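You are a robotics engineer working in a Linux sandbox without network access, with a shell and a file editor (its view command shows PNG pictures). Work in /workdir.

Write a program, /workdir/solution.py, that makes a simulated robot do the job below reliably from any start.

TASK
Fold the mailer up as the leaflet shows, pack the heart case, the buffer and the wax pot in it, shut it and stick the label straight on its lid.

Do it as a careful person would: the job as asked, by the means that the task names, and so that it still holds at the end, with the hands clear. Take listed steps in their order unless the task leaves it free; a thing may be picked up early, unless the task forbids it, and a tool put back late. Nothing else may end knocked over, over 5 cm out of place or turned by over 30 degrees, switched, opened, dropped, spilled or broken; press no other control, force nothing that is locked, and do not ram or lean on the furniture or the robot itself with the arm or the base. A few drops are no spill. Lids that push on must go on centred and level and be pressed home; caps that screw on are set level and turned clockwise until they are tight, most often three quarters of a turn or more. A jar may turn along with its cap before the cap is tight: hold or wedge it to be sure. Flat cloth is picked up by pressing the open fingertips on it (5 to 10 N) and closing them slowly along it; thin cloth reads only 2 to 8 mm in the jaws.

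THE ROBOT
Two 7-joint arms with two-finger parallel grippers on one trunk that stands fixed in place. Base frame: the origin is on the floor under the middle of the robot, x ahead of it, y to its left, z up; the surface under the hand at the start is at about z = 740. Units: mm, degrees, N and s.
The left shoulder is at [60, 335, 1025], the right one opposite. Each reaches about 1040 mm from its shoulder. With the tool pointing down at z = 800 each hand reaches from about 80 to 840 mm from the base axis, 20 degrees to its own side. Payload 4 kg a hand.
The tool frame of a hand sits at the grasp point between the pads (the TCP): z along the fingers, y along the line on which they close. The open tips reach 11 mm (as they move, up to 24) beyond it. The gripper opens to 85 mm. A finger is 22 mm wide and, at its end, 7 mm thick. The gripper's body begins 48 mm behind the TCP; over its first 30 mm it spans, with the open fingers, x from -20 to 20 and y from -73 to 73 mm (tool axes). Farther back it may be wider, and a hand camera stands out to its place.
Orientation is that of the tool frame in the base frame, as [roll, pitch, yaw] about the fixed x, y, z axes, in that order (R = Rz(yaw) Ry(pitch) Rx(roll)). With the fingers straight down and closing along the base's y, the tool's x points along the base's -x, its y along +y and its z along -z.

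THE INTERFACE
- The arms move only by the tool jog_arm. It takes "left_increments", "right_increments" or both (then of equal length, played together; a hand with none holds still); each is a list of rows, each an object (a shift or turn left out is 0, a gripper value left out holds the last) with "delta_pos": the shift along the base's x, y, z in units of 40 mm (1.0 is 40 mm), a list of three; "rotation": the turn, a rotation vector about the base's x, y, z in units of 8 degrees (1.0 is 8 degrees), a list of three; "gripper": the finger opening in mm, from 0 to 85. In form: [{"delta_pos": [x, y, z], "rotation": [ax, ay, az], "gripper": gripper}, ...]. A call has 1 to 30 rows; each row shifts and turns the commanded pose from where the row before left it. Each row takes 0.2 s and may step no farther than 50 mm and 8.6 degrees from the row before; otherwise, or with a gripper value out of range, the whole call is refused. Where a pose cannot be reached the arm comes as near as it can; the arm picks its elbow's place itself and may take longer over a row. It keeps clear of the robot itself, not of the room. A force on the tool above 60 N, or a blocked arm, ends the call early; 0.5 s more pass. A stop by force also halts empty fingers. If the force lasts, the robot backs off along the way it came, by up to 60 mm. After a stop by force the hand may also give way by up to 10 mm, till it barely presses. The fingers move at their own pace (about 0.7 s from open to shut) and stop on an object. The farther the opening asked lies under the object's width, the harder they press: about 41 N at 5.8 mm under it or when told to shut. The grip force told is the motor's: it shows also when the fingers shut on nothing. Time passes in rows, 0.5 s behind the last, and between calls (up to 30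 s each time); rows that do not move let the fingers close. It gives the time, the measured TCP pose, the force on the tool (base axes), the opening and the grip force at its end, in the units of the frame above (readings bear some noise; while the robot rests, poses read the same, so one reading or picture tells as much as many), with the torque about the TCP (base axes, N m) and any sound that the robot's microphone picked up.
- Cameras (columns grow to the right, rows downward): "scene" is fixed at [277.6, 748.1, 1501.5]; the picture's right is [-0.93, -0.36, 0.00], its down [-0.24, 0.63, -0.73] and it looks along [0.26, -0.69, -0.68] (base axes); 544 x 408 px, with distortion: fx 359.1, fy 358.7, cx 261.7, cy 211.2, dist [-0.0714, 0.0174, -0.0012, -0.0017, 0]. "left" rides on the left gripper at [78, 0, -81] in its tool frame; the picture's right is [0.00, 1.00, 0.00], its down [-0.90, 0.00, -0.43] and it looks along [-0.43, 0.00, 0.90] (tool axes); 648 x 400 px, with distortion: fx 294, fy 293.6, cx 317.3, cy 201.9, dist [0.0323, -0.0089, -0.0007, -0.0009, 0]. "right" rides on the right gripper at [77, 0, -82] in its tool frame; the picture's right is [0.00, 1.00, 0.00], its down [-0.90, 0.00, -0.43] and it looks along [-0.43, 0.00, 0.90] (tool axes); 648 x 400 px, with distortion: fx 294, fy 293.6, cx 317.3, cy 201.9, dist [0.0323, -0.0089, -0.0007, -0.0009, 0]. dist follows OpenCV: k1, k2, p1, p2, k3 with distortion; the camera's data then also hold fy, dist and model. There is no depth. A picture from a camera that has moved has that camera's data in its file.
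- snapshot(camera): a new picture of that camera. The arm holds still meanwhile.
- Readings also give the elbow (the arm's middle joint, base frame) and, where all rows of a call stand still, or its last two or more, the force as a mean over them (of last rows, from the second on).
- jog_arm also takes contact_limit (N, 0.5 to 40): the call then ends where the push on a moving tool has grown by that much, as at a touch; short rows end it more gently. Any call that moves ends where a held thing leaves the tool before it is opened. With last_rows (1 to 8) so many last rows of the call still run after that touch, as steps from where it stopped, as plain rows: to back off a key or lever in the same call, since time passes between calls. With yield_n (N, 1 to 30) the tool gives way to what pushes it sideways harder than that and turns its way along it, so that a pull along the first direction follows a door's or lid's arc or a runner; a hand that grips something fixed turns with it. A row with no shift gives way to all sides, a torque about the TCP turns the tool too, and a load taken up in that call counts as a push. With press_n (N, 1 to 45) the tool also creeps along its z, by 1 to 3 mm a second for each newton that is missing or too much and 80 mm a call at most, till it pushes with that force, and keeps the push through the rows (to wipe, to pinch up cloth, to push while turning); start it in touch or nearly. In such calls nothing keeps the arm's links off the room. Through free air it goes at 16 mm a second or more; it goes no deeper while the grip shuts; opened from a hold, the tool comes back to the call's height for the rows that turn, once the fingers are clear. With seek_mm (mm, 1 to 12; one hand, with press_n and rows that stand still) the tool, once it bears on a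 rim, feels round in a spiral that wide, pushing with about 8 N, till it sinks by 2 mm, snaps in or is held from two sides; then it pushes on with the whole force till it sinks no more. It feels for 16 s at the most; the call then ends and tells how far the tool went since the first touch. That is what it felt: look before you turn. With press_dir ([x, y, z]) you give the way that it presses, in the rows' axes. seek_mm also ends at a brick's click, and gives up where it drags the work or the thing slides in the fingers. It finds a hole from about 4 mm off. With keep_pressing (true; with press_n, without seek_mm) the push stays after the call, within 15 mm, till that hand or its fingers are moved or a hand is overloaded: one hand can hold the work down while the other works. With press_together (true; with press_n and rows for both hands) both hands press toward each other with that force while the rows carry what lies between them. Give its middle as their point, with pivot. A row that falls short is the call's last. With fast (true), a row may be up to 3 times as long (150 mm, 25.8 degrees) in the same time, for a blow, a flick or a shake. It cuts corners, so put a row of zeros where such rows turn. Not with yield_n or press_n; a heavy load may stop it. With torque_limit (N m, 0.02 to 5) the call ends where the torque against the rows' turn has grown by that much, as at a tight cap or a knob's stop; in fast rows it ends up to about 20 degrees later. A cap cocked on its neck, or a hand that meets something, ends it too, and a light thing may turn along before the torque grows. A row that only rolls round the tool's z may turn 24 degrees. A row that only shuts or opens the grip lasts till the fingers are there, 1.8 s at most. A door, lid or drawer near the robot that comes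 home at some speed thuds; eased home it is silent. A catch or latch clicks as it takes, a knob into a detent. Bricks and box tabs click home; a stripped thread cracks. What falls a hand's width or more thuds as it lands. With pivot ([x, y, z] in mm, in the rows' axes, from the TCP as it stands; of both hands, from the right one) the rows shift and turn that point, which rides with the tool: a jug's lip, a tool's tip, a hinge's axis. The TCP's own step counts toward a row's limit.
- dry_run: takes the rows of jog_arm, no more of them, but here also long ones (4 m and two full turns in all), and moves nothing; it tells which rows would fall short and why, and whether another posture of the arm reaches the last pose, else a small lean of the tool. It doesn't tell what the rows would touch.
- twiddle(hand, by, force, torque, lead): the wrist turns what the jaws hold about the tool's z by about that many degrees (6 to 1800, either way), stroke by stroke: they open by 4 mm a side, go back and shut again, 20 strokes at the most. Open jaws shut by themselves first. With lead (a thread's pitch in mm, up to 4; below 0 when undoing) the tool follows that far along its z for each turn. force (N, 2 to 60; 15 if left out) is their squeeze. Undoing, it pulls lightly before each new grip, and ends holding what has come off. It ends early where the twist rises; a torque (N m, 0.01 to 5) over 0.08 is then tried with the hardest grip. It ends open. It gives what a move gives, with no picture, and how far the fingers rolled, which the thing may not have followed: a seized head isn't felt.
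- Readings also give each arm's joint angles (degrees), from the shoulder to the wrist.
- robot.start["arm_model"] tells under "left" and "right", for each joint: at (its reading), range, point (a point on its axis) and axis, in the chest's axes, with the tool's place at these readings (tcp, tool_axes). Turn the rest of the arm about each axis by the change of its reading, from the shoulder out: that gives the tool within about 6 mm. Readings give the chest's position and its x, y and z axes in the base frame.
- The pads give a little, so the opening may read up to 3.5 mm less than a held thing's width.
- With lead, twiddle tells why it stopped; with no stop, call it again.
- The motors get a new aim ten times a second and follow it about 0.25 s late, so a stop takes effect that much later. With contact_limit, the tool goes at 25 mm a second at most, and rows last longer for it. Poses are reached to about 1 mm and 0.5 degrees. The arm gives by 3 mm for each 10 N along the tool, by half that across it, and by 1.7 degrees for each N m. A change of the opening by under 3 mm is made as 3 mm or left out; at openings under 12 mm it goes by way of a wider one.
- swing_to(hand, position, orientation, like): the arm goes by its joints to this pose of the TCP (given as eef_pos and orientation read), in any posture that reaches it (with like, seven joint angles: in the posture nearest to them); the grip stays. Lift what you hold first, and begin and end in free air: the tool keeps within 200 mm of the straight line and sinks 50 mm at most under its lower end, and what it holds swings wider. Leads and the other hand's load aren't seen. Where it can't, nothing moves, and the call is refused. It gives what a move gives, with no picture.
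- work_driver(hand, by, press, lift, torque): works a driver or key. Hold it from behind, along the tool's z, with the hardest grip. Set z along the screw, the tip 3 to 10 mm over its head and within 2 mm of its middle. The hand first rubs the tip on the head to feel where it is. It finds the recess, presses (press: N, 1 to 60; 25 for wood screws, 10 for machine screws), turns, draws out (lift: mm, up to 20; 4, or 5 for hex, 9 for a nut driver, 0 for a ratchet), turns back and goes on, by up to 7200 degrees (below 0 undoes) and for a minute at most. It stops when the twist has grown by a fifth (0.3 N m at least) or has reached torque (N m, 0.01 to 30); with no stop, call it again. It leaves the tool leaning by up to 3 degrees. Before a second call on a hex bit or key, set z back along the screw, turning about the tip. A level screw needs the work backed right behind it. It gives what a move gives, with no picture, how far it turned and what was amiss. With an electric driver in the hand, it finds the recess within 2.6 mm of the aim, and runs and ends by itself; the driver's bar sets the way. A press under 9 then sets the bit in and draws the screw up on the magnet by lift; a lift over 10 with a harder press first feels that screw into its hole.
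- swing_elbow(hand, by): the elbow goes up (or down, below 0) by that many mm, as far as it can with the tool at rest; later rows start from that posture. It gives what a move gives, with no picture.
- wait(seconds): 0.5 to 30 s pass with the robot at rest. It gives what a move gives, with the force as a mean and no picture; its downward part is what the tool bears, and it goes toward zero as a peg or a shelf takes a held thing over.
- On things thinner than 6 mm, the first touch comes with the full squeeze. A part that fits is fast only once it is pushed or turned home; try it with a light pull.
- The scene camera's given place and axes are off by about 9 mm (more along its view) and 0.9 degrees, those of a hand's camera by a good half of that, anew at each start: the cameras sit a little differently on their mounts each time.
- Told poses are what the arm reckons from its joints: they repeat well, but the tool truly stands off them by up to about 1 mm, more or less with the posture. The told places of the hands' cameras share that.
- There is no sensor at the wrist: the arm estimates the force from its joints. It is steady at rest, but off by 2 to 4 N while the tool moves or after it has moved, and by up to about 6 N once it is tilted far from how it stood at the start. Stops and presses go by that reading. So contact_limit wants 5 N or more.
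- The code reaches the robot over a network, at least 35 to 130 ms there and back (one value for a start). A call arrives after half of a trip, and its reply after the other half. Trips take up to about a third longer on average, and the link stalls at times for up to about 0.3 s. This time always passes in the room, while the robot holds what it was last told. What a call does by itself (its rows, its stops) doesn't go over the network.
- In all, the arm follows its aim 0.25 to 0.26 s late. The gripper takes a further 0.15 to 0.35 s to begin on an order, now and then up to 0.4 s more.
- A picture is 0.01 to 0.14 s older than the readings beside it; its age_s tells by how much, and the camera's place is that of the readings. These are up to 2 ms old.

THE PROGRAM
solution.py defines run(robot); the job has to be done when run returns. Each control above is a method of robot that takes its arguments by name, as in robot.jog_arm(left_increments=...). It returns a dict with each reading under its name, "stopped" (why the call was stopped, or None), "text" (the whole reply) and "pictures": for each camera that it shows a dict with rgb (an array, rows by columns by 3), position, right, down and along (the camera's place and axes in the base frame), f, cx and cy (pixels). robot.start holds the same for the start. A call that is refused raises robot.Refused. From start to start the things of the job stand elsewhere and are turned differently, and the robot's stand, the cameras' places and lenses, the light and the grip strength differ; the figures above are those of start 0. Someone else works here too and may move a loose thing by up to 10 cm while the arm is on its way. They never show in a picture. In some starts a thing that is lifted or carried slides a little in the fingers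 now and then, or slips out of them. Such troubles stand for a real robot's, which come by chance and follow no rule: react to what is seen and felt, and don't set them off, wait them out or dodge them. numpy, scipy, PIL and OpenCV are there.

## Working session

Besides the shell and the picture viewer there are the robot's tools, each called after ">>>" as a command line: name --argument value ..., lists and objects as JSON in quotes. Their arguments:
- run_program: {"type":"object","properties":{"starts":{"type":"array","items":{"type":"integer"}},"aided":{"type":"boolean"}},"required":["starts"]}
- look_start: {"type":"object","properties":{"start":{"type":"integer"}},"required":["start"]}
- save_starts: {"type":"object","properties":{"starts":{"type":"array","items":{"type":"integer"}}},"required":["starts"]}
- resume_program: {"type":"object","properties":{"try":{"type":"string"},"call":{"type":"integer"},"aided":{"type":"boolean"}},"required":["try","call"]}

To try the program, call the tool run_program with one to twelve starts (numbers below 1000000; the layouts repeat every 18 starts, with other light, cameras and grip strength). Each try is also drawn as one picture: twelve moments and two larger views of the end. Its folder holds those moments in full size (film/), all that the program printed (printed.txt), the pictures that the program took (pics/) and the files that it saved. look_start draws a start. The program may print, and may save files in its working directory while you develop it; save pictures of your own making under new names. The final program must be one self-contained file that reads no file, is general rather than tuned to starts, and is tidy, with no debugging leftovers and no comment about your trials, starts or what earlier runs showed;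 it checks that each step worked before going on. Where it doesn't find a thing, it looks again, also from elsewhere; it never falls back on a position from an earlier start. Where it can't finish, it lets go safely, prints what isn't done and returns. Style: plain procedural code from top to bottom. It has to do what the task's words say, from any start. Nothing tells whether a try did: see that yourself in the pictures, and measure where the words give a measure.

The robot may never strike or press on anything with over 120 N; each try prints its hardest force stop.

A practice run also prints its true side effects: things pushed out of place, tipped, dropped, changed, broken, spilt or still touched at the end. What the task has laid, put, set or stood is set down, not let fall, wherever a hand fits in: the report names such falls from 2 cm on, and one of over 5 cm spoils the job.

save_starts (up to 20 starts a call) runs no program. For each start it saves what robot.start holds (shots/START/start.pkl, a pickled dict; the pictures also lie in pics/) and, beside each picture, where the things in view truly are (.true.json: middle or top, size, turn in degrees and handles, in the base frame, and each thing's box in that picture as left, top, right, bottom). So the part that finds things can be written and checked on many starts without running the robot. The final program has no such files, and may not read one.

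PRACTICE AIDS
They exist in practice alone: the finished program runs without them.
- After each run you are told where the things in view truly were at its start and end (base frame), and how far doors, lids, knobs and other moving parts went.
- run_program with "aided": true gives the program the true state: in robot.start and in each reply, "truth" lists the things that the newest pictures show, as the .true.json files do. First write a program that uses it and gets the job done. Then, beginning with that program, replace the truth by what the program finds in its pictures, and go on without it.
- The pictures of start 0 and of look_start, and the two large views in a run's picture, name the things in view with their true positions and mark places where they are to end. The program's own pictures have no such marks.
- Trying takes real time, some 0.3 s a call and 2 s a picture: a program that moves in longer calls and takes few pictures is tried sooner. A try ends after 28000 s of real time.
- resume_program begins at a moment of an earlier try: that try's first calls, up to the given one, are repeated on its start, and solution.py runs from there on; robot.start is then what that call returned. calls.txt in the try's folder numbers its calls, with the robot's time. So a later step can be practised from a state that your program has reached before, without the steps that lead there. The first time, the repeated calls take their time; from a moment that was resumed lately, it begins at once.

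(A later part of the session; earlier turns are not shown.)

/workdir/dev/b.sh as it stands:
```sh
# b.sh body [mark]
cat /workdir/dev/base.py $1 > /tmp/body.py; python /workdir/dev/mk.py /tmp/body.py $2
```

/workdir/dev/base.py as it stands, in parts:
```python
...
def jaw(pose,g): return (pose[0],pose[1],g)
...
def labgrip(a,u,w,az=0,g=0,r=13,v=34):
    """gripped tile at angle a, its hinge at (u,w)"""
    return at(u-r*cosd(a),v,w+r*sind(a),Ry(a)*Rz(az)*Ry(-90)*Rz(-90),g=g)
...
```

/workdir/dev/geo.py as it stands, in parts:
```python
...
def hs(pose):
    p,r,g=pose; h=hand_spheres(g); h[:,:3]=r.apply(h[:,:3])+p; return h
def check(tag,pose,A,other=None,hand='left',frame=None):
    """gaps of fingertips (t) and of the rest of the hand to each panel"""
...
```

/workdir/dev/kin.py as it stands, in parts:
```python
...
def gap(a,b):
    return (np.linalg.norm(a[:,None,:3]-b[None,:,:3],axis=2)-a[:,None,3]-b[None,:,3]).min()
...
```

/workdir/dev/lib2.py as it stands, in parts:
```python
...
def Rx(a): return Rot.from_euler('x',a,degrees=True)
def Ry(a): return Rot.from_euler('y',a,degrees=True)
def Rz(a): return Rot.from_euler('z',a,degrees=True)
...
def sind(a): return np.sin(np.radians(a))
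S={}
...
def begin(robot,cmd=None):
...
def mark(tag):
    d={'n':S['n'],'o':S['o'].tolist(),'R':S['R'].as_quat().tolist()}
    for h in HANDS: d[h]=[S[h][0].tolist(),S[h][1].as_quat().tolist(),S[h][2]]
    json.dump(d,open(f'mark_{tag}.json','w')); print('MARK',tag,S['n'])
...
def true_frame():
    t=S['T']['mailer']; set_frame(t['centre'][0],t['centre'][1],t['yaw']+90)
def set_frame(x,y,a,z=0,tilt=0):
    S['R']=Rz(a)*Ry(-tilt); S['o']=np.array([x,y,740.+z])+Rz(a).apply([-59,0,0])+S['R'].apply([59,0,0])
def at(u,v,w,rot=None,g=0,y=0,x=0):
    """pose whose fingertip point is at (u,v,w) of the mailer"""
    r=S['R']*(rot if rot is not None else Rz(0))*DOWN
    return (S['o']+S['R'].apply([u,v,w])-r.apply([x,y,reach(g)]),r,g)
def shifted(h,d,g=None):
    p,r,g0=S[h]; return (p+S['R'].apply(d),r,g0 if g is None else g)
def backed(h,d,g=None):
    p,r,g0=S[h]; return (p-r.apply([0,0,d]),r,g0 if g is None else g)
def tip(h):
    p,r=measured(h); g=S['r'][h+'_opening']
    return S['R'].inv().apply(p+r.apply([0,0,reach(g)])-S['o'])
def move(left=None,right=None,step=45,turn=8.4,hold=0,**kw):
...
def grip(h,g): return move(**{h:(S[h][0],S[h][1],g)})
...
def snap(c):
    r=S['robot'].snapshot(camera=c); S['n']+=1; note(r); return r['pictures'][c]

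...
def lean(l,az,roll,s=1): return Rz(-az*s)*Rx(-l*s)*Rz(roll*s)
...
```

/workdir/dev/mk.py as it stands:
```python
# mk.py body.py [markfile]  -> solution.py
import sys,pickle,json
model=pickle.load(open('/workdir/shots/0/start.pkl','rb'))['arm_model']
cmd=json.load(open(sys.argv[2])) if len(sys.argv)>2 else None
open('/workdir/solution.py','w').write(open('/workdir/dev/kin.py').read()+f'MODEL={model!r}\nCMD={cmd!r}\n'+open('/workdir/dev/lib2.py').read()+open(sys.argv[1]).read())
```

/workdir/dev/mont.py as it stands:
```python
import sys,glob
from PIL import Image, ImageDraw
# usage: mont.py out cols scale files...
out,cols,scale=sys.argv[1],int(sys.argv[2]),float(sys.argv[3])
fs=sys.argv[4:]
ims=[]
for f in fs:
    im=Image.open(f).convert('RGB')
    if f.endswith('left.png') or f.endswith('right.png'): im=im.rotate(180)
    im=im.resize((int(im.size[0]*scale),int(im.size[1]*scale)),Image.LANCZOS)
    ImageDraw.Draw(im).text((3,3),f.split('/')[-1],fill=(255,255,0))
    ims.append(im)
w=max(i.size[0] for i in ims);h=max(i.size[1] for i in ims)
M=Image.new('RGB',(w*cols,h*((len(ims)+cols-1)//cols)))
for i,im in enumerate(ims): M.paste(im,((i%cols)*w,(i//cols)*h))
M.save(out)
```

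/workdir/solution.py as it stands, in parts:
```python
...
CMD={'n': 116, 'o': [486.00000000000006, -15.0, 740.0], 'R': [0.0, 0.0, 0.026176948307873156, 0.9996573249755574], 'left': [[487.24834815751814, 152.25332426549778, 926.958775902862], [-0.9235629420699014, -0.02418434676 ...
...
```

View /tmp/a.png

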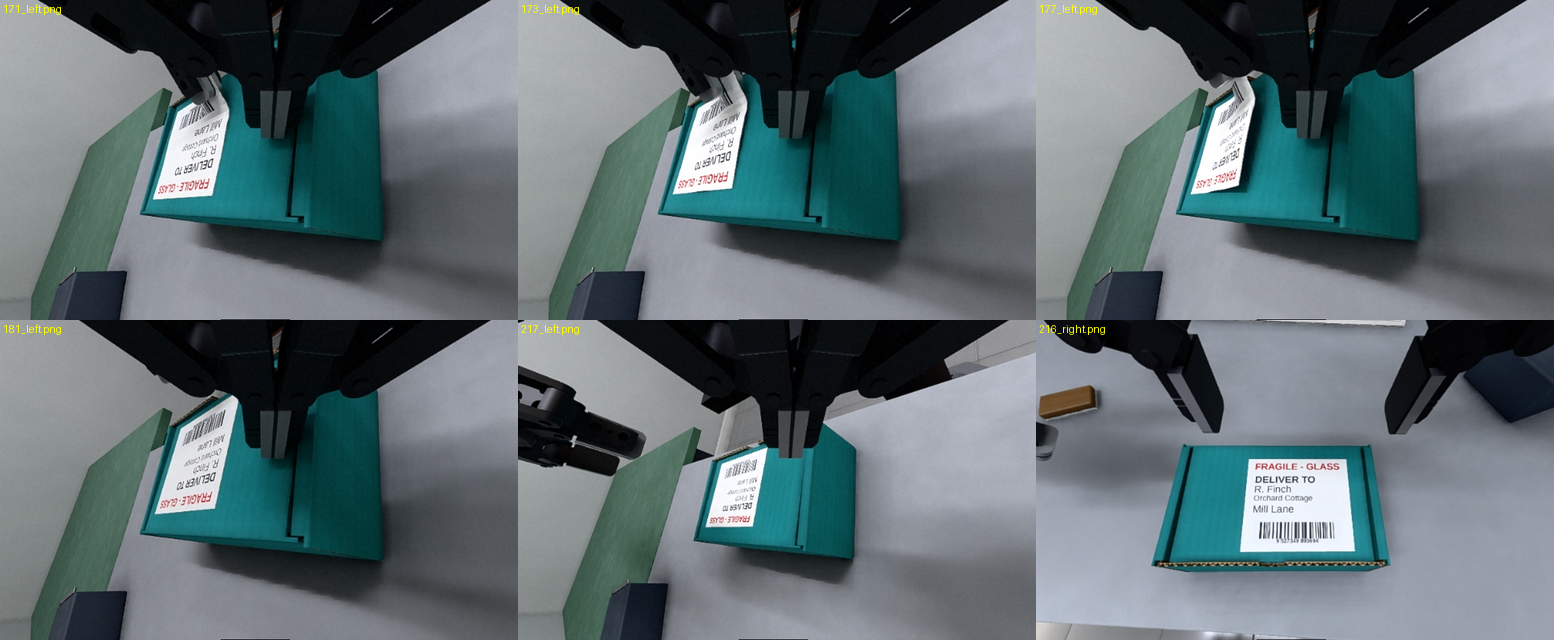

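```bash
cd /workdir; cat > dev/g9.py <<'EOF'
exec(open('/workdir/dev/geo.py').read())
exec(open('/workdir/dev/base.py').read())
set_frame(490,-20,0)
A=dict(front=90,back=90,feL=90,feR=90,beL=90,beR=90,outL=90,outR=90,topL=90,topR=90,inL=90,inR=90)
check('heart',at(3,-20,8,Ry(-4),g=62),A)
check('push0',at(3,22,8,Ry(-4),g=0),A)
check('push1',at(3,-9,8,Ry(-4),g=0),A)
check('pot',at(27,22,10,Ry(-18),g=56),A)
check('pot',at(27,22,10,Ry(-20),g=56),A)
check('buf',at(-23,30,14,Rx(10),g=76),A)
check('buf',at(-23,30,15,Rx(12),g=76),A)
# label press with left while right holds
A['lid']=90;A['flap']=90;A['wingL']=100;A['wingR']=100
R=labgrip(48,-13.2,78,v=14,g=12)
for l,az in[(45,-10),(45,-30),(50,-40),(55,-30),(60,-30),(45,-60)]:
    print(l,az,[round(gap(hs(at(32,13,78,lean(l,az,r))),hs(R))) for r in(180,90,270)])
EOF
python dev/g9.py
cat >> dev/base.py <<'EOF'
def iteminfo(tag):
    out=f"#{S['n']} {tag} {tip('left').round(1)} g{S['r']['left_opening']} F{np.round(S['r']['left_wrist_force'])} box{S['T']['mailer']['centre']}{S['T']['mailer']['yaw']}"
    for n in('heart case','buffer','wax pot'):
        t=S['T'][n]
        if n in S['seen']: out+=f" {n[0]}{S['R'].inv().apply(np.array(t['centre'])-S['o']).round().astype(int).tolist()}{t['yaw']:.0f}/{t['tilt']}"
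    print(out,*[l for l in S['r']['text'].split('\n') if not l.startswith(('left','right','chest','time_s','stopped','stops so'))])
def fetch(name,turn,width,tilt):
    box=S['o'],S['R']; t=S['T'][name]
    a=0 if turn is None else (t['yaw']+turn+30)%180-30
    set_frame(t['centre'][0],t['centre'][1],a)
    move(left=[at(0,0,150,Ry(-tilt),g=85)]); snap('left')
    g=min(85,width+22)
    move(left=[at(0,0,30,Ry(-tilt),g=g),jaw(at(0,0,5+11*sind(tilt),Ry(-tilt),g=width),g)],step=25)
    grip('left',width-6); iteminfo('grip'); move(left=shifted('left',[0,0,130])); snap('left')
    S['o'],S['R']=box
def pack():
    grip('right',24); move(left=jaw(S['left'],24))
    move(left=[backed('left',70),at(-30,200,170,Rz(150),g=60)],right=[backed('right',70),at(-20,-250,200,lean(30,0,0,-1),g=0)])
    fetch('heart case',0,56,4)
    P=lambda v,w,g,u=3:at(u,v,w,Ry(-4),g=g)
    move(left=[jaw(P(90,135,56,-30),50),jaw(P(-20,110,56),50)]); snap('left'); move(left=jaw(P(-20,8,56),50),step=20); iteminfo('down'); mark('heart')
    grip('left',62); move(left=[P(-20,30,62),P(22,32,0)],hold=2); move(left=[P(22,8,0),P(-9,8,0)],step=8); iteminfo('pushed'); move(left=[P(-3,8,0),P(0,120,0,-10),P(150,150,60,-30)]); 
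    fetch('wax pot',None,50,19)
    P=lambda v,w,g,u=27:at(u,v,w,Ry(-19),g=g)
    move(left=[jaw(P(190,135,50,-10),44),jaw(P(22,125,50,0),44),jaw(P(22,90,50,22),44)]); move(left=jaw(P(22,11.5,50),44),step=20); iteminfo('down')
    grip('left',56); move(left=[P(22,90,56,22),P(22,125,56,0),P(190,135,56,-10)]); iteminfo('pot')
    fetch('buffer',90,70,0)
    P=lambda v,w,g,u=-23:at(u,v,w,Rx(11),g=g)
    move(left=[jaw(P(190,135,70),64),jaw(P(14,110,70),64)]); move(left=jaw(P(29,14.5,70),64),step=20); iteminfo('down')
    grip('left',76); iteminfo('open'); move(left=[P(25,35,76),P(10,130,76)],step=20); snap('left'); iteminfo('packed'); mark('packed')
EOF
cat > dev/t1.py <<'EOF'
def run(robot):
    begin(robot,CMD); true_frame()
    S['T'].update({t['name']:t for t in [{"name": "heart case", "centre": [440.0, 416.0, 748.0],"yaw": 170.0,'tilt':0},{"name": "buffer", "centre": [646.0, 325.0, 748.0],"yaw": 115.0,'tilt':0},{"name": "wax pot", "centre": [730.0, 192.0, 748.0],"yaw": 25.0,'tilt':0}]})
    try:
        pack()
    except Halt: pass
EOF
sh dev/b.sh dev/t1.py runs/047_start0/mark_left.json
```

```text
heart: floor t5/20 lid t70/4@[-48,-10,115] topR t58/4@[-9,-57,64] inR t26/4@[9,-57,64] | low 23 wrist 558
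push0: floor t5/20 lid t70/4 | low 23 wrist 531
push1: floor t5/20 lid t70/4 | low 23 wrist 551
pot: floor t5/20 topL t56/3@[9,57,77] inL t27/3@[9,57,77] | low 22 wrist 488
pot: floor t5/19 topL t56/2@[9,57,77] inL t27/2@[9,57,77] | low 22 wrist 480
buf: floor t4/18 feL t16/2@[9,63,52] outL t18/5 topL t40/-2@[-9,63,52] inL t12/-2@[-9,63,52] | low 21 wrist 560
buf: floor t4/17 feL t16/5 topL t38/0@[-9,63,52] inL t12/0@[-9,63,52] | low 20 wrist 567
45 -10 [29, 15, 15]
45 -30 [15, -7, -7]
50 -40 [-4, -15, -15]
55 -30 [17, 0, 0]
60 -30 [17, 4, 4]
45 -60 [-36, -36, -36]
```

>>> resume_program --try "047_start0" --call 65 --aided true

```text
start 0: the program ran to its end; ended at 202 s after 34 calls; force stops 1, the hardest at 74 N; side effects: pk box front is still touched; pk buffer is still touched; picture: runs/065_start0/film.png
truly, at the start (base frame, mm): mailer middle [517.0, -25.0, 741.0], turned -106.0 degrees; heart case middle [440.0, 416.0, 748.0], turned 170.0 degrees; mailer inside top [520.0, -26.0, 743.0], turned -106.0 degrees; buffer middle [646.0, 325.0, 748.0], turned 115.0 degrees; wax pot middle [730.0, 192.0, 748.0], turned 25.0 degrees; label middle [691.0, -386.0, 815.0], turned -65.0 degrees; mailer right outer wall middle [478.0, -155.0, 741.0], turned to -0.0 degrees (shut 90.0, open 0.0); mailer right wall top middle [467.0, -194.0, 741.0], turned to 0.0 degrees (shut 90.0, open 0.0); mailer right back ear middle [573.0, -168.0, 741.0], turned to 0.0 degrees (shut 90.0, open 0.0); mailer right inner wall middle [455.0, -233.0, 741.0], turned to 0.0 degrees (shut 90.0, open 0.0); mailer right front ear middle [391.0, -114.0, 741.0], turned to -0.0 degrees (shut 90.0, open 0.0); mailer back wall middle [609.0, -52.0, 741.0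], turned to -0.0 degrees (shut 90.0, open 0.0); mailer right lid wing middle [667.0, -189.0, 741.0], turned to 0.0 degrees (shut 90.0, open 0.0); mailer left front ear middle [460.0, 119.0, 741.0], turned to -0.0 degrees (shut 90.0, open 0.0); mailer front wall middle [424.0, 2.0, 741.0], turned to -0.0 degrees (shut 90.0, open 0.0); mailer lid middle [700.0, -79.0, 741.0], turned to -0.0 degrees (shut 90.0, open 0.0)
truly, at the end (base frame, mm): mailer middle [525.0, -1.0, 754.0], turned -111.0 degrees; heart case middle [506.0, -48.0, 763.0], turned 159.0 degrees; mailer inside top [529.0, -2.0, 756.0], turned -111.0 degrees; buffer middle [468.0, 1.0, 811.0], turned 90.0 degrees; wax pot middle [505.0, 9.0, 767.0], turned 12.0 degrees; label middle [691.0, -386.0, 815.0], turned -65.0 degrees; mailer front wall middle [463.0, 23.0, 778.0], turned to 88.2 degrees (shut 90.0, open 0.0); mailer right wall top middle [477.0, -84.0, 828.0], turned to 83.3 degrees (shut 90.0, open 0.0); mailer right inner wall middle [485.0, -84.0, 792.0], turned to 96.1 degrees (shut 90.0, open 0.0); mailer right outer wall middle [483.0, -90.0, 791.0], turned to 89.7 degrees (shut 90.0, open 0.0); mailer back wall middle [572.0, -19.0, 803.0], turned to 89.7 degrees (shut 90.0, open 0.0); mailer lid middle [555.0, -12.0, 896.0], turned to -1.0 degrees (shut 90.0, open 0.0); mailer left wall top middle [544.0, 94.0, 827.0], turned to 86.9 degrees (shut 90.0, open 0.0); mailer left inner wall middle [550.0, 87.0, 791.0], turned to 92.5 degrees (shut 90.0, open 0.0); mailer left outer wall middle [553.0, 94.0, 791.0], turned to 89.6 degrees (shut 90.0, open 0.0); mailer left back ear middle [582.0, 80.0, 796.0], turned to 89.5 degrees (shut 90.0, open 0.0)
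truly, parts that move: mailer right outer wall turns from 90 (shut) to 0 (open) degrees: -0 at the start, -0 to 90 on the way, 89.7 at the end; mailer right wall top turns from 90 (shut) to 0 (open) degrees: 0 at the start, 0 to 84.7 on the way, 83.3 at the end; mailer right back ear turns from 90 (shut) to 0 (open) degrees: 0 at the start, 0 to 0 on the way, 0 at the end; mailer right inner wall turns from 90 (shut) to 0 (open) degrees: 0 at the start, 0 to 96.1 on the way, 96.1 at the end; mailer right front ear turns from 90 (shut) to 0 (open) degrees: -0 at the start, -0 to 89.6 on the way, 89.5 at the end; mailer back wall turns from 90 (shut) to 0 (open) degrees: -0 at the start, -0 to 89.7 on the way, 89.7 at the end; mailer right lid wing turns from 90 (shut) to 0 (open) degrees: 0 at the start, 0 to 1.2 on the way, 1.2 at the end; mailer left front ear turns from 90 (shut) to 0 (open) degrees: -0 at the start, -0 to 89.5 on the way, 89.5 at the end
#72 grip [0.1 0.3 5.8] g55.2 F[-1.  0.  0.] box[491.0, -20.0, 741.0]-90.0 h[0, 0, 8]170/0 b[219, -54, 8]115/0 w[324, -170, 8]25/0
#77 down [  3.1 -20.    9. ] g55.2 F[2. 1. 2.] box[492.0, -21.0, 741.0]-90.0 h[2, -20, 11]-180/0 b[155, 346, 8]115/0 w[239, 213, 8]25/0
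MARK heart 77
#80 pushed [ 3.1 -8.8  8.2] g0.0 F[ 0.  0. -2.] box[492.0, -21.0, 741.0]-90.0 h[1, -49, 11]180/0 b[155, 346, 8]115/0 w[239, 213, 8]25/0
#85 grip [0.  0.3 8.7] g49.5 F[ 2.  1. -2.] box[529.0, -3.0, 741.0]-111.0 h[-219, -242, 11]158/0 b[-84, 133, 8]115/0 w[0, 0, 9]25/0
#89 down [29.4 20.8 22.8] g49.9 F[-1.  4. 16.] box[528.0, -2.0, 741.0]-111.0 h[20, -29, 11]159/0 b[155, 346, 8]115/0 w[28, 20, 25]24/6
#91 pot [-10.  190.3 136.3] g56.1 F[ 0.  2. -3.] box[527.0, -1.0, 741.0]-111.0 h[19, -28, 11]159/0 b[155, 346, 8]115/0 w[28, 21, 20]22/22
#95 grip [0.  0.2 6.1] g70.0 F[-0. -1.  1.] box[527.0, -1.0, 741.0]-111.0 h[-281, -281, 11]159/0 b[0, 0, 8]115/0 w[-252, -241, 20]22/22
STOP stopped in row 5 (left hand): the force on the tool passed its limit at 74 N (the readings are from after the stop); the commanded pose is now the mea
#99 t202 stopped: L[-23.8,24.3,65.2] g70.0 F[-1,0,4] R[-19.9,-251.0,200.2] g0.0 F[0,1,0] gap 156/145
      [525, -1, 754] -21.0 12 bw=90 fw=88 liw=92 low=90 lwt=87 rfe=90 riw=96 row=90 rwt=83
```

```bash
cd /workdir; cat >> dev/base.py <<'EOF'
def fetch(name,turn,width,tilt):
    t=S['T'][name]; u,v,_=S['R'].inv().apply(np.array(t['centre'])-S['o'])
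    a=0 if turn is None else (t['yaw']+turn+30)%180-30
    R=S['R'].inv()*Rz(a)*Ry(-tilt); g=min(85,width+22)
    move(left=[at(-15,265,130,g=85),at(u,max(v,265),130,R,g=85),at(u,v,120,R,g=85)]); snap('left')
    move(left=[at(u,v,30,R,g=g),jaw(at(u,v,5+11*sind(tilt),R,g=width),g)],step=25)
    grip('left',width-6); iteminfo('grip')
    move(left=[jaw(at(*p,g=width),width-6) for p in[(u,v,40,R),(u,max(v,265),40,R),(-15,265,40,Ry(-tilt)),(-15,200,125,Ry(-tilt))]]); snap('left')
def pack():
    grip('right',24); move(left=jaw(S['left'],24))
    move(left=[backed('left',70),at(-30,200,170,Rz(150),g=60)],right=[backed('right',70),at(-20,-250,200,lean(30,0,0,-1),g=0)])
    fetch('heart case',0,56,6)
    P=lambda v,w,g,u=3:at(u,v,w,Ry(-6),g=g)
    move(left=[jaw(P(-20,105,56,-5),50),jaw(P(-20,80,56),50)]); move(left=jaw(P(-20,8.5,56),50),step=20); iteminfo('down'); mark('heart')
    grip('left',62); move(left=[P(-20,30,62),P(22,32,0)],hold=2); move(left=[P(22,8,0),P(-6,8,0)],step=8); iteminfo('pushed'); move(left=[P(0,8,0),P(0,120,0,-10)]); 
    fetch('wax pot',None,50,19)
    P=lambda v,w,g,u=27:at(u,v,w,Ry(-19),g=g)
    move(left=[jaw(P(22,115,50,0),44),jaw(P(22,90,50,20),44)]); move(left=jaw(P(22,11.5,50),44),step=20); iteminfo('down')
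    grip('left',56); move(left=[P(22,90,56,20),P(22,115,56,0)]); iteminfo('pot')
    fetch('buffer',90,70,0)
    P=lambda v,w,g,u=-23:at(u,v,w,Rx(11),g=g)
    move(left=[jaw(P(14,110,70),64)]); move(left=jaw(P(29,14.5,70),64),step=20); iteminfo('down')
    grip('left',76); iteminfo('open'); move(left=[P(25,35,76),P(10,130,76)],step=20); snap('left'); iteminfo('packed'); mark('packed')
EOF
sh dev/b.sh dev/t1.py runs/047_start0/mark_left.json
```

```text
(no output)
```

>>> resume_program --try "047_start0" --call 65 --aided true

```text
start 0: the program ran to its end; ended at 209 s after 36 calls; force stops 0; side effects: none; picture: runs/066_start0/film.png
truly, at the start (base frame, mm): mailer middle [517.0, -25.0, 741.0], turned -106.0 degrees; heart case middle [440.0, 416.0, 748.0], turned 170.0 degrees; mailer inside top [520.0, -26.0, 743.0], turned -106.0 degrees; buffer middle [646.0, 325.0, 748.0], turned 115.0 degrees; wax pot middle [730.0, 192.0, 748.0], turned 25.0 degrees; label middle [691.0, -386.0, 815.0], turned -65.0 degrees; mailer right outer wall middle [478.0, -155.0, 741.0], turned to -0.0 degrees (shut 90.0, open 0.0); mailer right wall top middle [467.0, -194.0, 741.0], turned to 0.0 degrees (shut 90.0, open 0.0); mailer right back ear middle [573.0, -168.0, 741.0], turned to 0.0 degrees (shut 90.0, open 0.0); mailer right inner wall middle [455.0, -233.0, 741.0], turned to 0.0 degrees (shut 90.0, open 0.0); mailer right front ear middle [391.0, -114.0, 741.0], turned to -0.0 degrees (shut 90.0, open 0.0); mailer back wall middle [609.0, -52.0, 741.0], turned to -0.0 degrees (shut 90.0, open 0.0); mailer right lid wing middle [667.0, -189.0, 741.0], turned to 0.0 degrees (shut 90.0, open 0.0); mailer left front ear middle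 [460.0, 119.0, 741.0], turned to -0.0 degrees (shut 90.0, open 0.0); mailer front wall middle [424.0, 2.0, 741.0], turned to -0.0 degrees (shut 90.0, open 0.0); mailer lid middle [700.0, -79.0, 741.0], turned to -0.0 degrees (shut 90.0, open 0.0)
truly, at the end (base frame, mm): mailer middle [492.0, -22.0, 741.0], turned -90.0 degrees; heart case middle [493.0, -73.0, 751.0], turned -179.0 degrees; mailer inside top [496.0, -22.0, 743.0], turned -90.0 degrees; buffer middle [468.0, 8.0, 751.0], turned 90.0 degrees; wax pot middle [519.0, 0.0, 751.0], turned 25.0 degrees; label middle [691.0, -386.0, 815.0], turned -65.0 degrees; mailer lid middle [551.0, -22.0, 874.0], turned to -0.0 degrees (shut 90.0, open 0.0); mailer front wall middle [432.0, -22.0, 779.0], turned to 89.1 degrees (shut 90.0, open 0.0); mailer left wall top middle [491.0, 73.0, 817.0], turned to 87.2 degrees (shut 90.0, open 0.0); mailer tuck flap middle [552.0, -22.0, 965.0], turned to 0.0 degrees (shut 90.0, open 0.0); mailer right wall top middle [492.0, -117.0, 817.0], turned to 83.7 degrees (shut 90.0, open 0.0); mailer back wall middle [551.0, -22.0, 779.0], turned to 89.7 degrees (shut 90.0, open 0.0); mailer left inner wall middle [491.0, 69.0, 780.0], turned to 92.3 degrees (shut 90.0, open 0.0); mailer left lid wing middle [550.0, 93.0, 874.0], turned to 0.1 degrees (shut 90.0, open 0.0); mailer left front ear middle [458.0, 73.0, 778.0], turned to 89.5 degrees (shut 90.0, open 0.0); mailer left outer wall middle [491.0, 77.0, 779.0], turned to 89.6 degrees (shut 90.0, open 0.0)
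truly, parts that move: mailer right outer wall turns from 90 (shut) to 0 (open) degrees: -0 at the start, -0 to 90 on the way, 89.7 at the end; mailer right wall top turns from 90 (shut) to 0 (open) degrees: 0 at the start, 0 to 84.7 on the way, 83.7 at the end; mailer right back ear turns from 90 (shut) to 0 (open) degrees: 0 at the start, 0 to 0 on the way, 0 at the end; mailer right inner wall turns from 90 (shut) to 0 (open) degrees: 0 at the start, 0 to 95.7 on the way, 95.7 at the end; mailer right front ear turns from 90 (shut) to 0 (open) degrees: -0 at the start, -0 to 89.6 on the way, 89.5 at the end; mailer back wall turns from 90 (shut) to 0 (open) degrees: -0 at the start, -0 to 89.7 on the way, 89.7 at the end; mailer right lid wing turns from 90 (shut) to 0 (open) degrees: 0 at the start, 0 to 1.2 on the way, 1.2 at the end; mailer left front ear turns from 90 (shut) to 0 (open) degrees: -0 at the start, -0 to 89.5 on the way, 89.5 at the end
#72 grip [-51.4 436.8   6.5] g55.2 F[ 2.  1. -2.] box[491.0, -20.0, 741.0]-90.0 h[-51, 436, 8]170/0 b[155, 346, 8]115/0 w[239, 213, 8]25/0
#76 down [  2.7 -20.8   9.3] g55.2 F[ 1. -0.  1.] box[492.0, -20.0, 741.0]-90.0 h[2, -21, 11]180/0 b[155, 346, 8]115/0 w[239, 213, 8]25/0
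MARK heart 76
#79 pushed [ 2.5 -6.4  7.9] g0.0 F[-1.  1. -2.] box[492.0, -20.0, 741.0]-90.0 h[2, -47, 11]179/0 b[155, 346, 8]115/0 w[239, 213, 8]25/0
#84 grip [238.2 212.5   8.2] g49.5 F[ 1.  2. -2.] box[492.0, -20.0, 741.0]-90.0 h[2, -47, 11]179/0 b[155, 346, 8]115/0 w[239, 212, 9]25/0
#88 down [27.3 22.2 11.5] g49.5 F[ 2.  1. -2.] box[492.0, -20.0, 741.0]-90.0 h[2, -47, 11]179/0 b[155, 346, 8]115/0 w[28, 22, 12]25/0
#90 pot [ -0.3  21.7 114.8] g56.3 F[ 0.  0. -1.] box[492.0, -20.0, 741.0]-90.0 h[2, -48, 11]179/0 b[155, 346, 8]115/0 w[28, 22, 11]25/0
#94 grip [155.4 345.7   4.5] g70.0 F[ 0. -0. -1.] box[492.0, -20.0, 741.0]-90.0 h[2, -48, 11]179/0 b[155, 345, 8]115/0 w[28, 22, 11]25/0
#98 down [-22.3  29.1  14.2] g70.0 F[ 0. -0. -0.] box[492.0, -22.0, 741.0]-90.0 h[2, -49, 11]179/0 b[-23, 28, 18]90/11 w[28, 21, 11]25/0
#99 open [-22.6  29.   15.1] g75.9 F[ 0. -0. -1.] box[492.0, -22.0, 741.0]-90.0 h[2, -52, 11]-179/0 b[-23, 29, 11]90/0 w[28, 21, 11]25/0
#101 packed [-22.7   9.5 129.6] g75.9 F[-1.  0. -2.] box[492.0, -22.0, 741.0]-90.0 h[2, -52, 11]-179/0 b[-23, 29, 11]90/0 w[28, 21, 11]25/0
MARK packed 101
```

```bash
cd /workdir; python dev/mont.py /tmp/a.png 3 0.8 $(ls runs/066_start0/pics/*_left.png | tail -7 | sed -n '1,3p;5,7p')
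```

```text
(no output)
```

View /tmp/a.png

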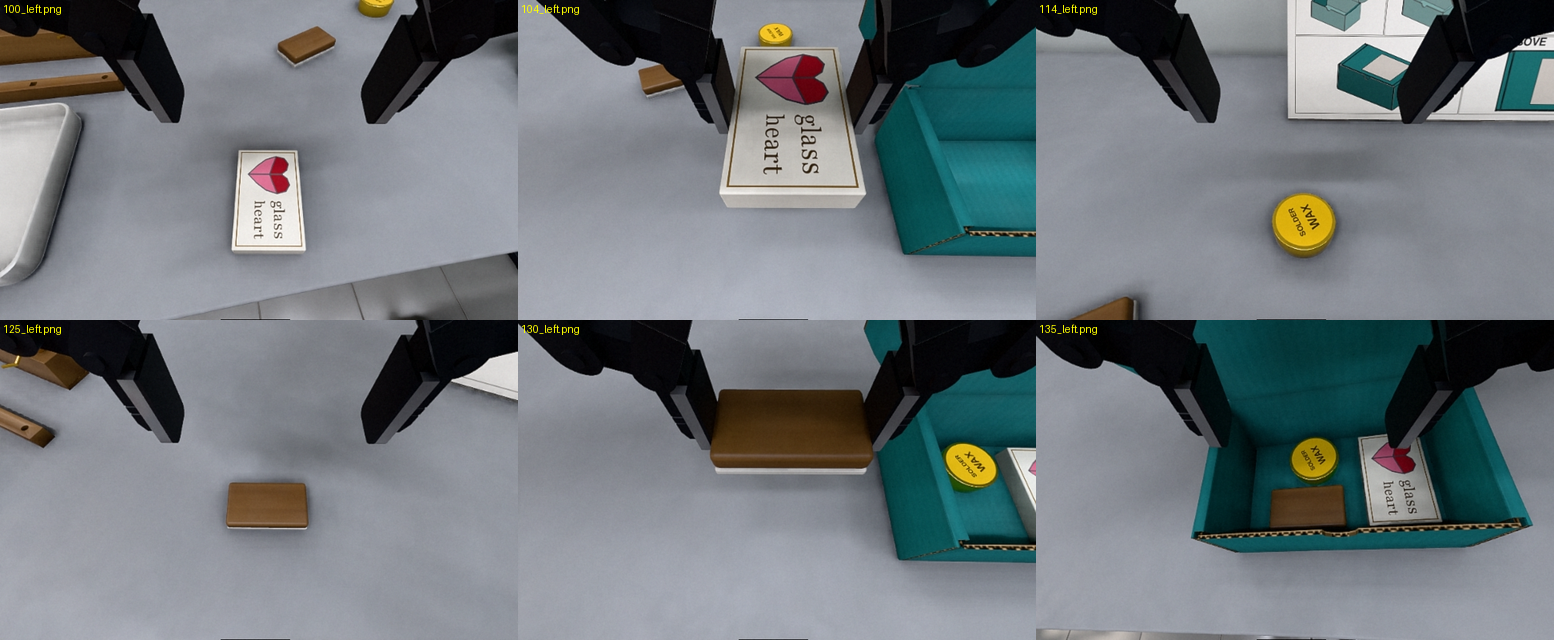

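```bash
cd /workdir; ls; ls dev; cat dev/lib2.py; cat dev/b.sh
```

```text
dev
pics
runs
shots
solution.py
start0
b.sh
base.py
cam.py
e1.py
e2.py
e3.py
g1.py
g2.py
g3.py
g4.py
g5.py
g6.py
g7.py
g8.py
g9.py
geo.py
kin.py
last.sh
layouts.py
leaf.py
lib0.py
lib1.py
lib2.py
lz.py
mk.py
mont.py
p1.py
p2.py
pr.sh
s1.py
s10.py
s11.py
s12.py
s2.py
s3.py
s4.py
s5.py
s6.py
s7.py
s8.py
s9.py
t1.py
import numpy as np, cv2, json, time
from scipy.spatial.transform import Rotation as Rot
HANDS=('left','right')
DOWN=Rot.from_matrix(np.diag([-1.,1,-1]))
def Rx(a): return Rot.from_euler('x',a,degrees=True)
def Ry(a): return Rot.from_euler('y',a,degrees=True)
def Rz(a): return Rot.from_euler('z',a,degrees=True)
def cosd(a): return np.cos(np.radians(a))
def sind(a): return np.sin(np.radians(a))
S={}
def reach(g): return np.sqrt(57**2-(g/2-6)**2)-32.7
def measured(h):
    return np.array(S['r'][h+'_eef_pos'],float), Rot.from_euler('xyz', S['r'][h+'_orientation'], degrees=True)
def begin(robot,cmd=None):
    S['robot']=robot; S['r']=robot.start; S['T']={}; S['t0']=time.time(); S['n']=0
    for h in HANDS:
        p,r=measured(h); g=S['r'][h+'_opening']
        S[h]=(p,r,min(85,max(0,round(g))))
    note(robot.start)
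    S['model']=robot.start.get('arm_model',MODEL)
    if cmd:
        S['n']=cmd['n']; S['o']=np.array(cmd['o']); S['R']=Rot.from_quat(cmd['R'])
        for h in HANDS: S[h]=(np.array(cmd[h][0]),Rot.from_quat(cmd[h][1]),cmd[h][2])
def mark(tag):
    d={'n':S['n'],'o':S['o'].tolist(),'R':S['R'].as_quat().tolist()}
    for h in HANDS: d[h]=[S[h][0].tolist(),S[h][1].as_quat().tolist(),S[h][2]]
    json.dump(d,open(f'mark_{tag}.json','w')); print('MARK',tag,S['n'])
def note(r):
    for t in r.get('truth',[]) or []: S['T'][t['name']]=t
    S['seen']=[t['name'] for t in r.get('truth',[]) or []]
def true_frame():
    t=S['T']['mailer']; set_frame(t['centre'][0],t['centre'][1],t['yaw']+90)
def set_frame(x,y,a,z=0,tilt=0):
    S['R']=Rz(a)*Ry(-tilt); S['o']=np.array([x,y,740.+z])+Rz(a).apply([-59,0,0])+S['R'].apply([59,0,0])
def at(u,v,w,rot=None,g=0,y=0,x=0):
    """pose whose fingertip point is at (u,v,w) of the mailer"""
    r=S['R']*(rot if rot is not None else Rz(0))*DOWN
    return (S['o']+S['R'].apply([u,v,w])-r.apply([x,y,reach(g)]),r,g)
def shifted(h,d,g=None):
    p,r,g0=S[h]; return (p+S['R'].apply(d),r,g0 if g is None else g)
def backed(h,d,g=None):
    p,r,g0=S[h]; return (p-r.apply([0,0,d]),r,g0 if g is None else g)
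def tip(h):
    p,r=measured(h); g=S['r'][h+'_opening']
    return S['R'].inv().apply(p+r.apply([0,0,reach(g)])-S['o'])
def move(left=None,right=None,step=45,turn=8.4,hold=0,**kw):
    paths={h:([w] if isinstance(w,tuple) else list(w)) for h,w in zip(HANDS,(left,right)) if w is not None}
    n=max(map(len,paths.values()))
    rows={h:[] for h in paths}
    for k in range(n):
        seg={}
        for h,w in paths.items():
            p1,r1,g1=w[min(k,len(w)-1)]; p0,r0,g0=S[h]
            seg[h]=(p1-p0,(r1*r0.inv()).as_rotvec(degrees=True),g1); S[h]=(p1,r1,g1)
        m=int(max(1,*[np.ceil(max(np.linalg.norm(d)/step,np.linalg.norm(a)/turn)-1e-6) for d,a,g in seg.values()]))
        for h,(d,a,g) in seg.items():
            rows[h]+=[{'delta_pos':(d/m/40).tolist(),'rotation':(a/m/8).tolist(),'gripper':float(g)}]*m
    for h in rows: rows[h]+=[{'gripper':float(S[h][2])}]*hold
    total=len(next(iter(rows.values())))
    for i in range(0,total,30):
        r=S['r']=S['robot'].jog_arm(**{h+'_increments':rows[h][i:i+30] for h in rows},**kw); S['n']+=1
        note(r)
        if r['stopped']:
            print('STOP',r['stopped'][:150])
            for h in HANDS: S[h]=(*measured(h),S[h][2])
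            if 'contact_limit' not in kw and 'left the tool' not in r['stopped']: show('stopped'); raise Halt()
            break
        for h in rows:
            if i+30>=total and (np.linalg.norm(measured(h)[0]-S[h][0])>28 or np.degrees((measured(h)[1]*S[h][1].inv()).magnitude())>6):
                show('FELL SHORT '+h,1); print(r['text']); raise Halt()
    return r
class Halt(Exception): pass
def grip(h,g): return move(**{h:(S[h][0],S[h][1],g)})
def show(tag,joints=False):
    r=S['r']
    s=f"#{S['n']} t{r['time_s']:.0f} {tag}:"
    for h in HANDS:
        s+=f" {h[0].upper()}{np.round(tip(h),1).tolist()} g{r[h+'_opening']:.1f} F{np.round(S['R'].inv().apply(r[h+'_wrist_force'])).astype(int).tolist()}"
        e=np.degrees((measured(h)[1]*S[h][1].inv()).magnitude())
        if e>2: s+=f' ROT{e:.0f}'
    print(s.replace(', ',','),'gap %.0f/%.0f'%clearance(S['model'],r))
    if joints: print('     ',*[str(np.round(r[h+'_joint angles']).astype(int).tolist())+str(np.round(r[h+'_elbow']).astype(int).tolist()) for h in HANDS])
    extra=[l for l in r['text'].split('\n') if not l.startswith(('left','right','chest','time_s','stopped','stops so'))]
    if extra: print('   ',' | '.join(extra)[:300])
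    angles()
def angles():
    short=lambda n:''.join(w[0] for w in n.split()[1:]) if n not in('mailer lid',) else 'lid'
    if 'mailer' not in S['T']: return
    m=S['T']['mailer']
    print('     ',np.array(m['centre']).astype(int).tolist(),m['yaw']+90,m.get('tilt'),' '.join(f"{short(n)}={S['T'][n]['now']:.0f}" for n in sorted(S['seen']) if abs(S['T'][n].get('now',0))>1))
def snap(c):
    r=S['robot'].snapshot(camera=c); S['n']+=1; note(r); return r['pictures'][c]

def pause(t):
    S['r']=S['robot'].wait(seconds=t); S['n']+=1; note(S['r'])
def lean(l,az,roll,s=1): return Rz(-az*s)*Rx(-l*s)*Rz(roll*s)
def swing(h,pose,like):
    p,r,g=pose
    S['r']=S['robot'].swing_to(hand=h,position=p.tolist(),orientation=r.as_euler('xyz',degrees=True).tolist(),like=like); S['n']+=1; note(S['r'])
    S[h]=(p,r,S[h][2])
# b.sh body [mark]
cat /workdir/dev/base.py $1 > /tmp/body.py; python /workdir/dev/mk.py /tmp/body.py $2
```

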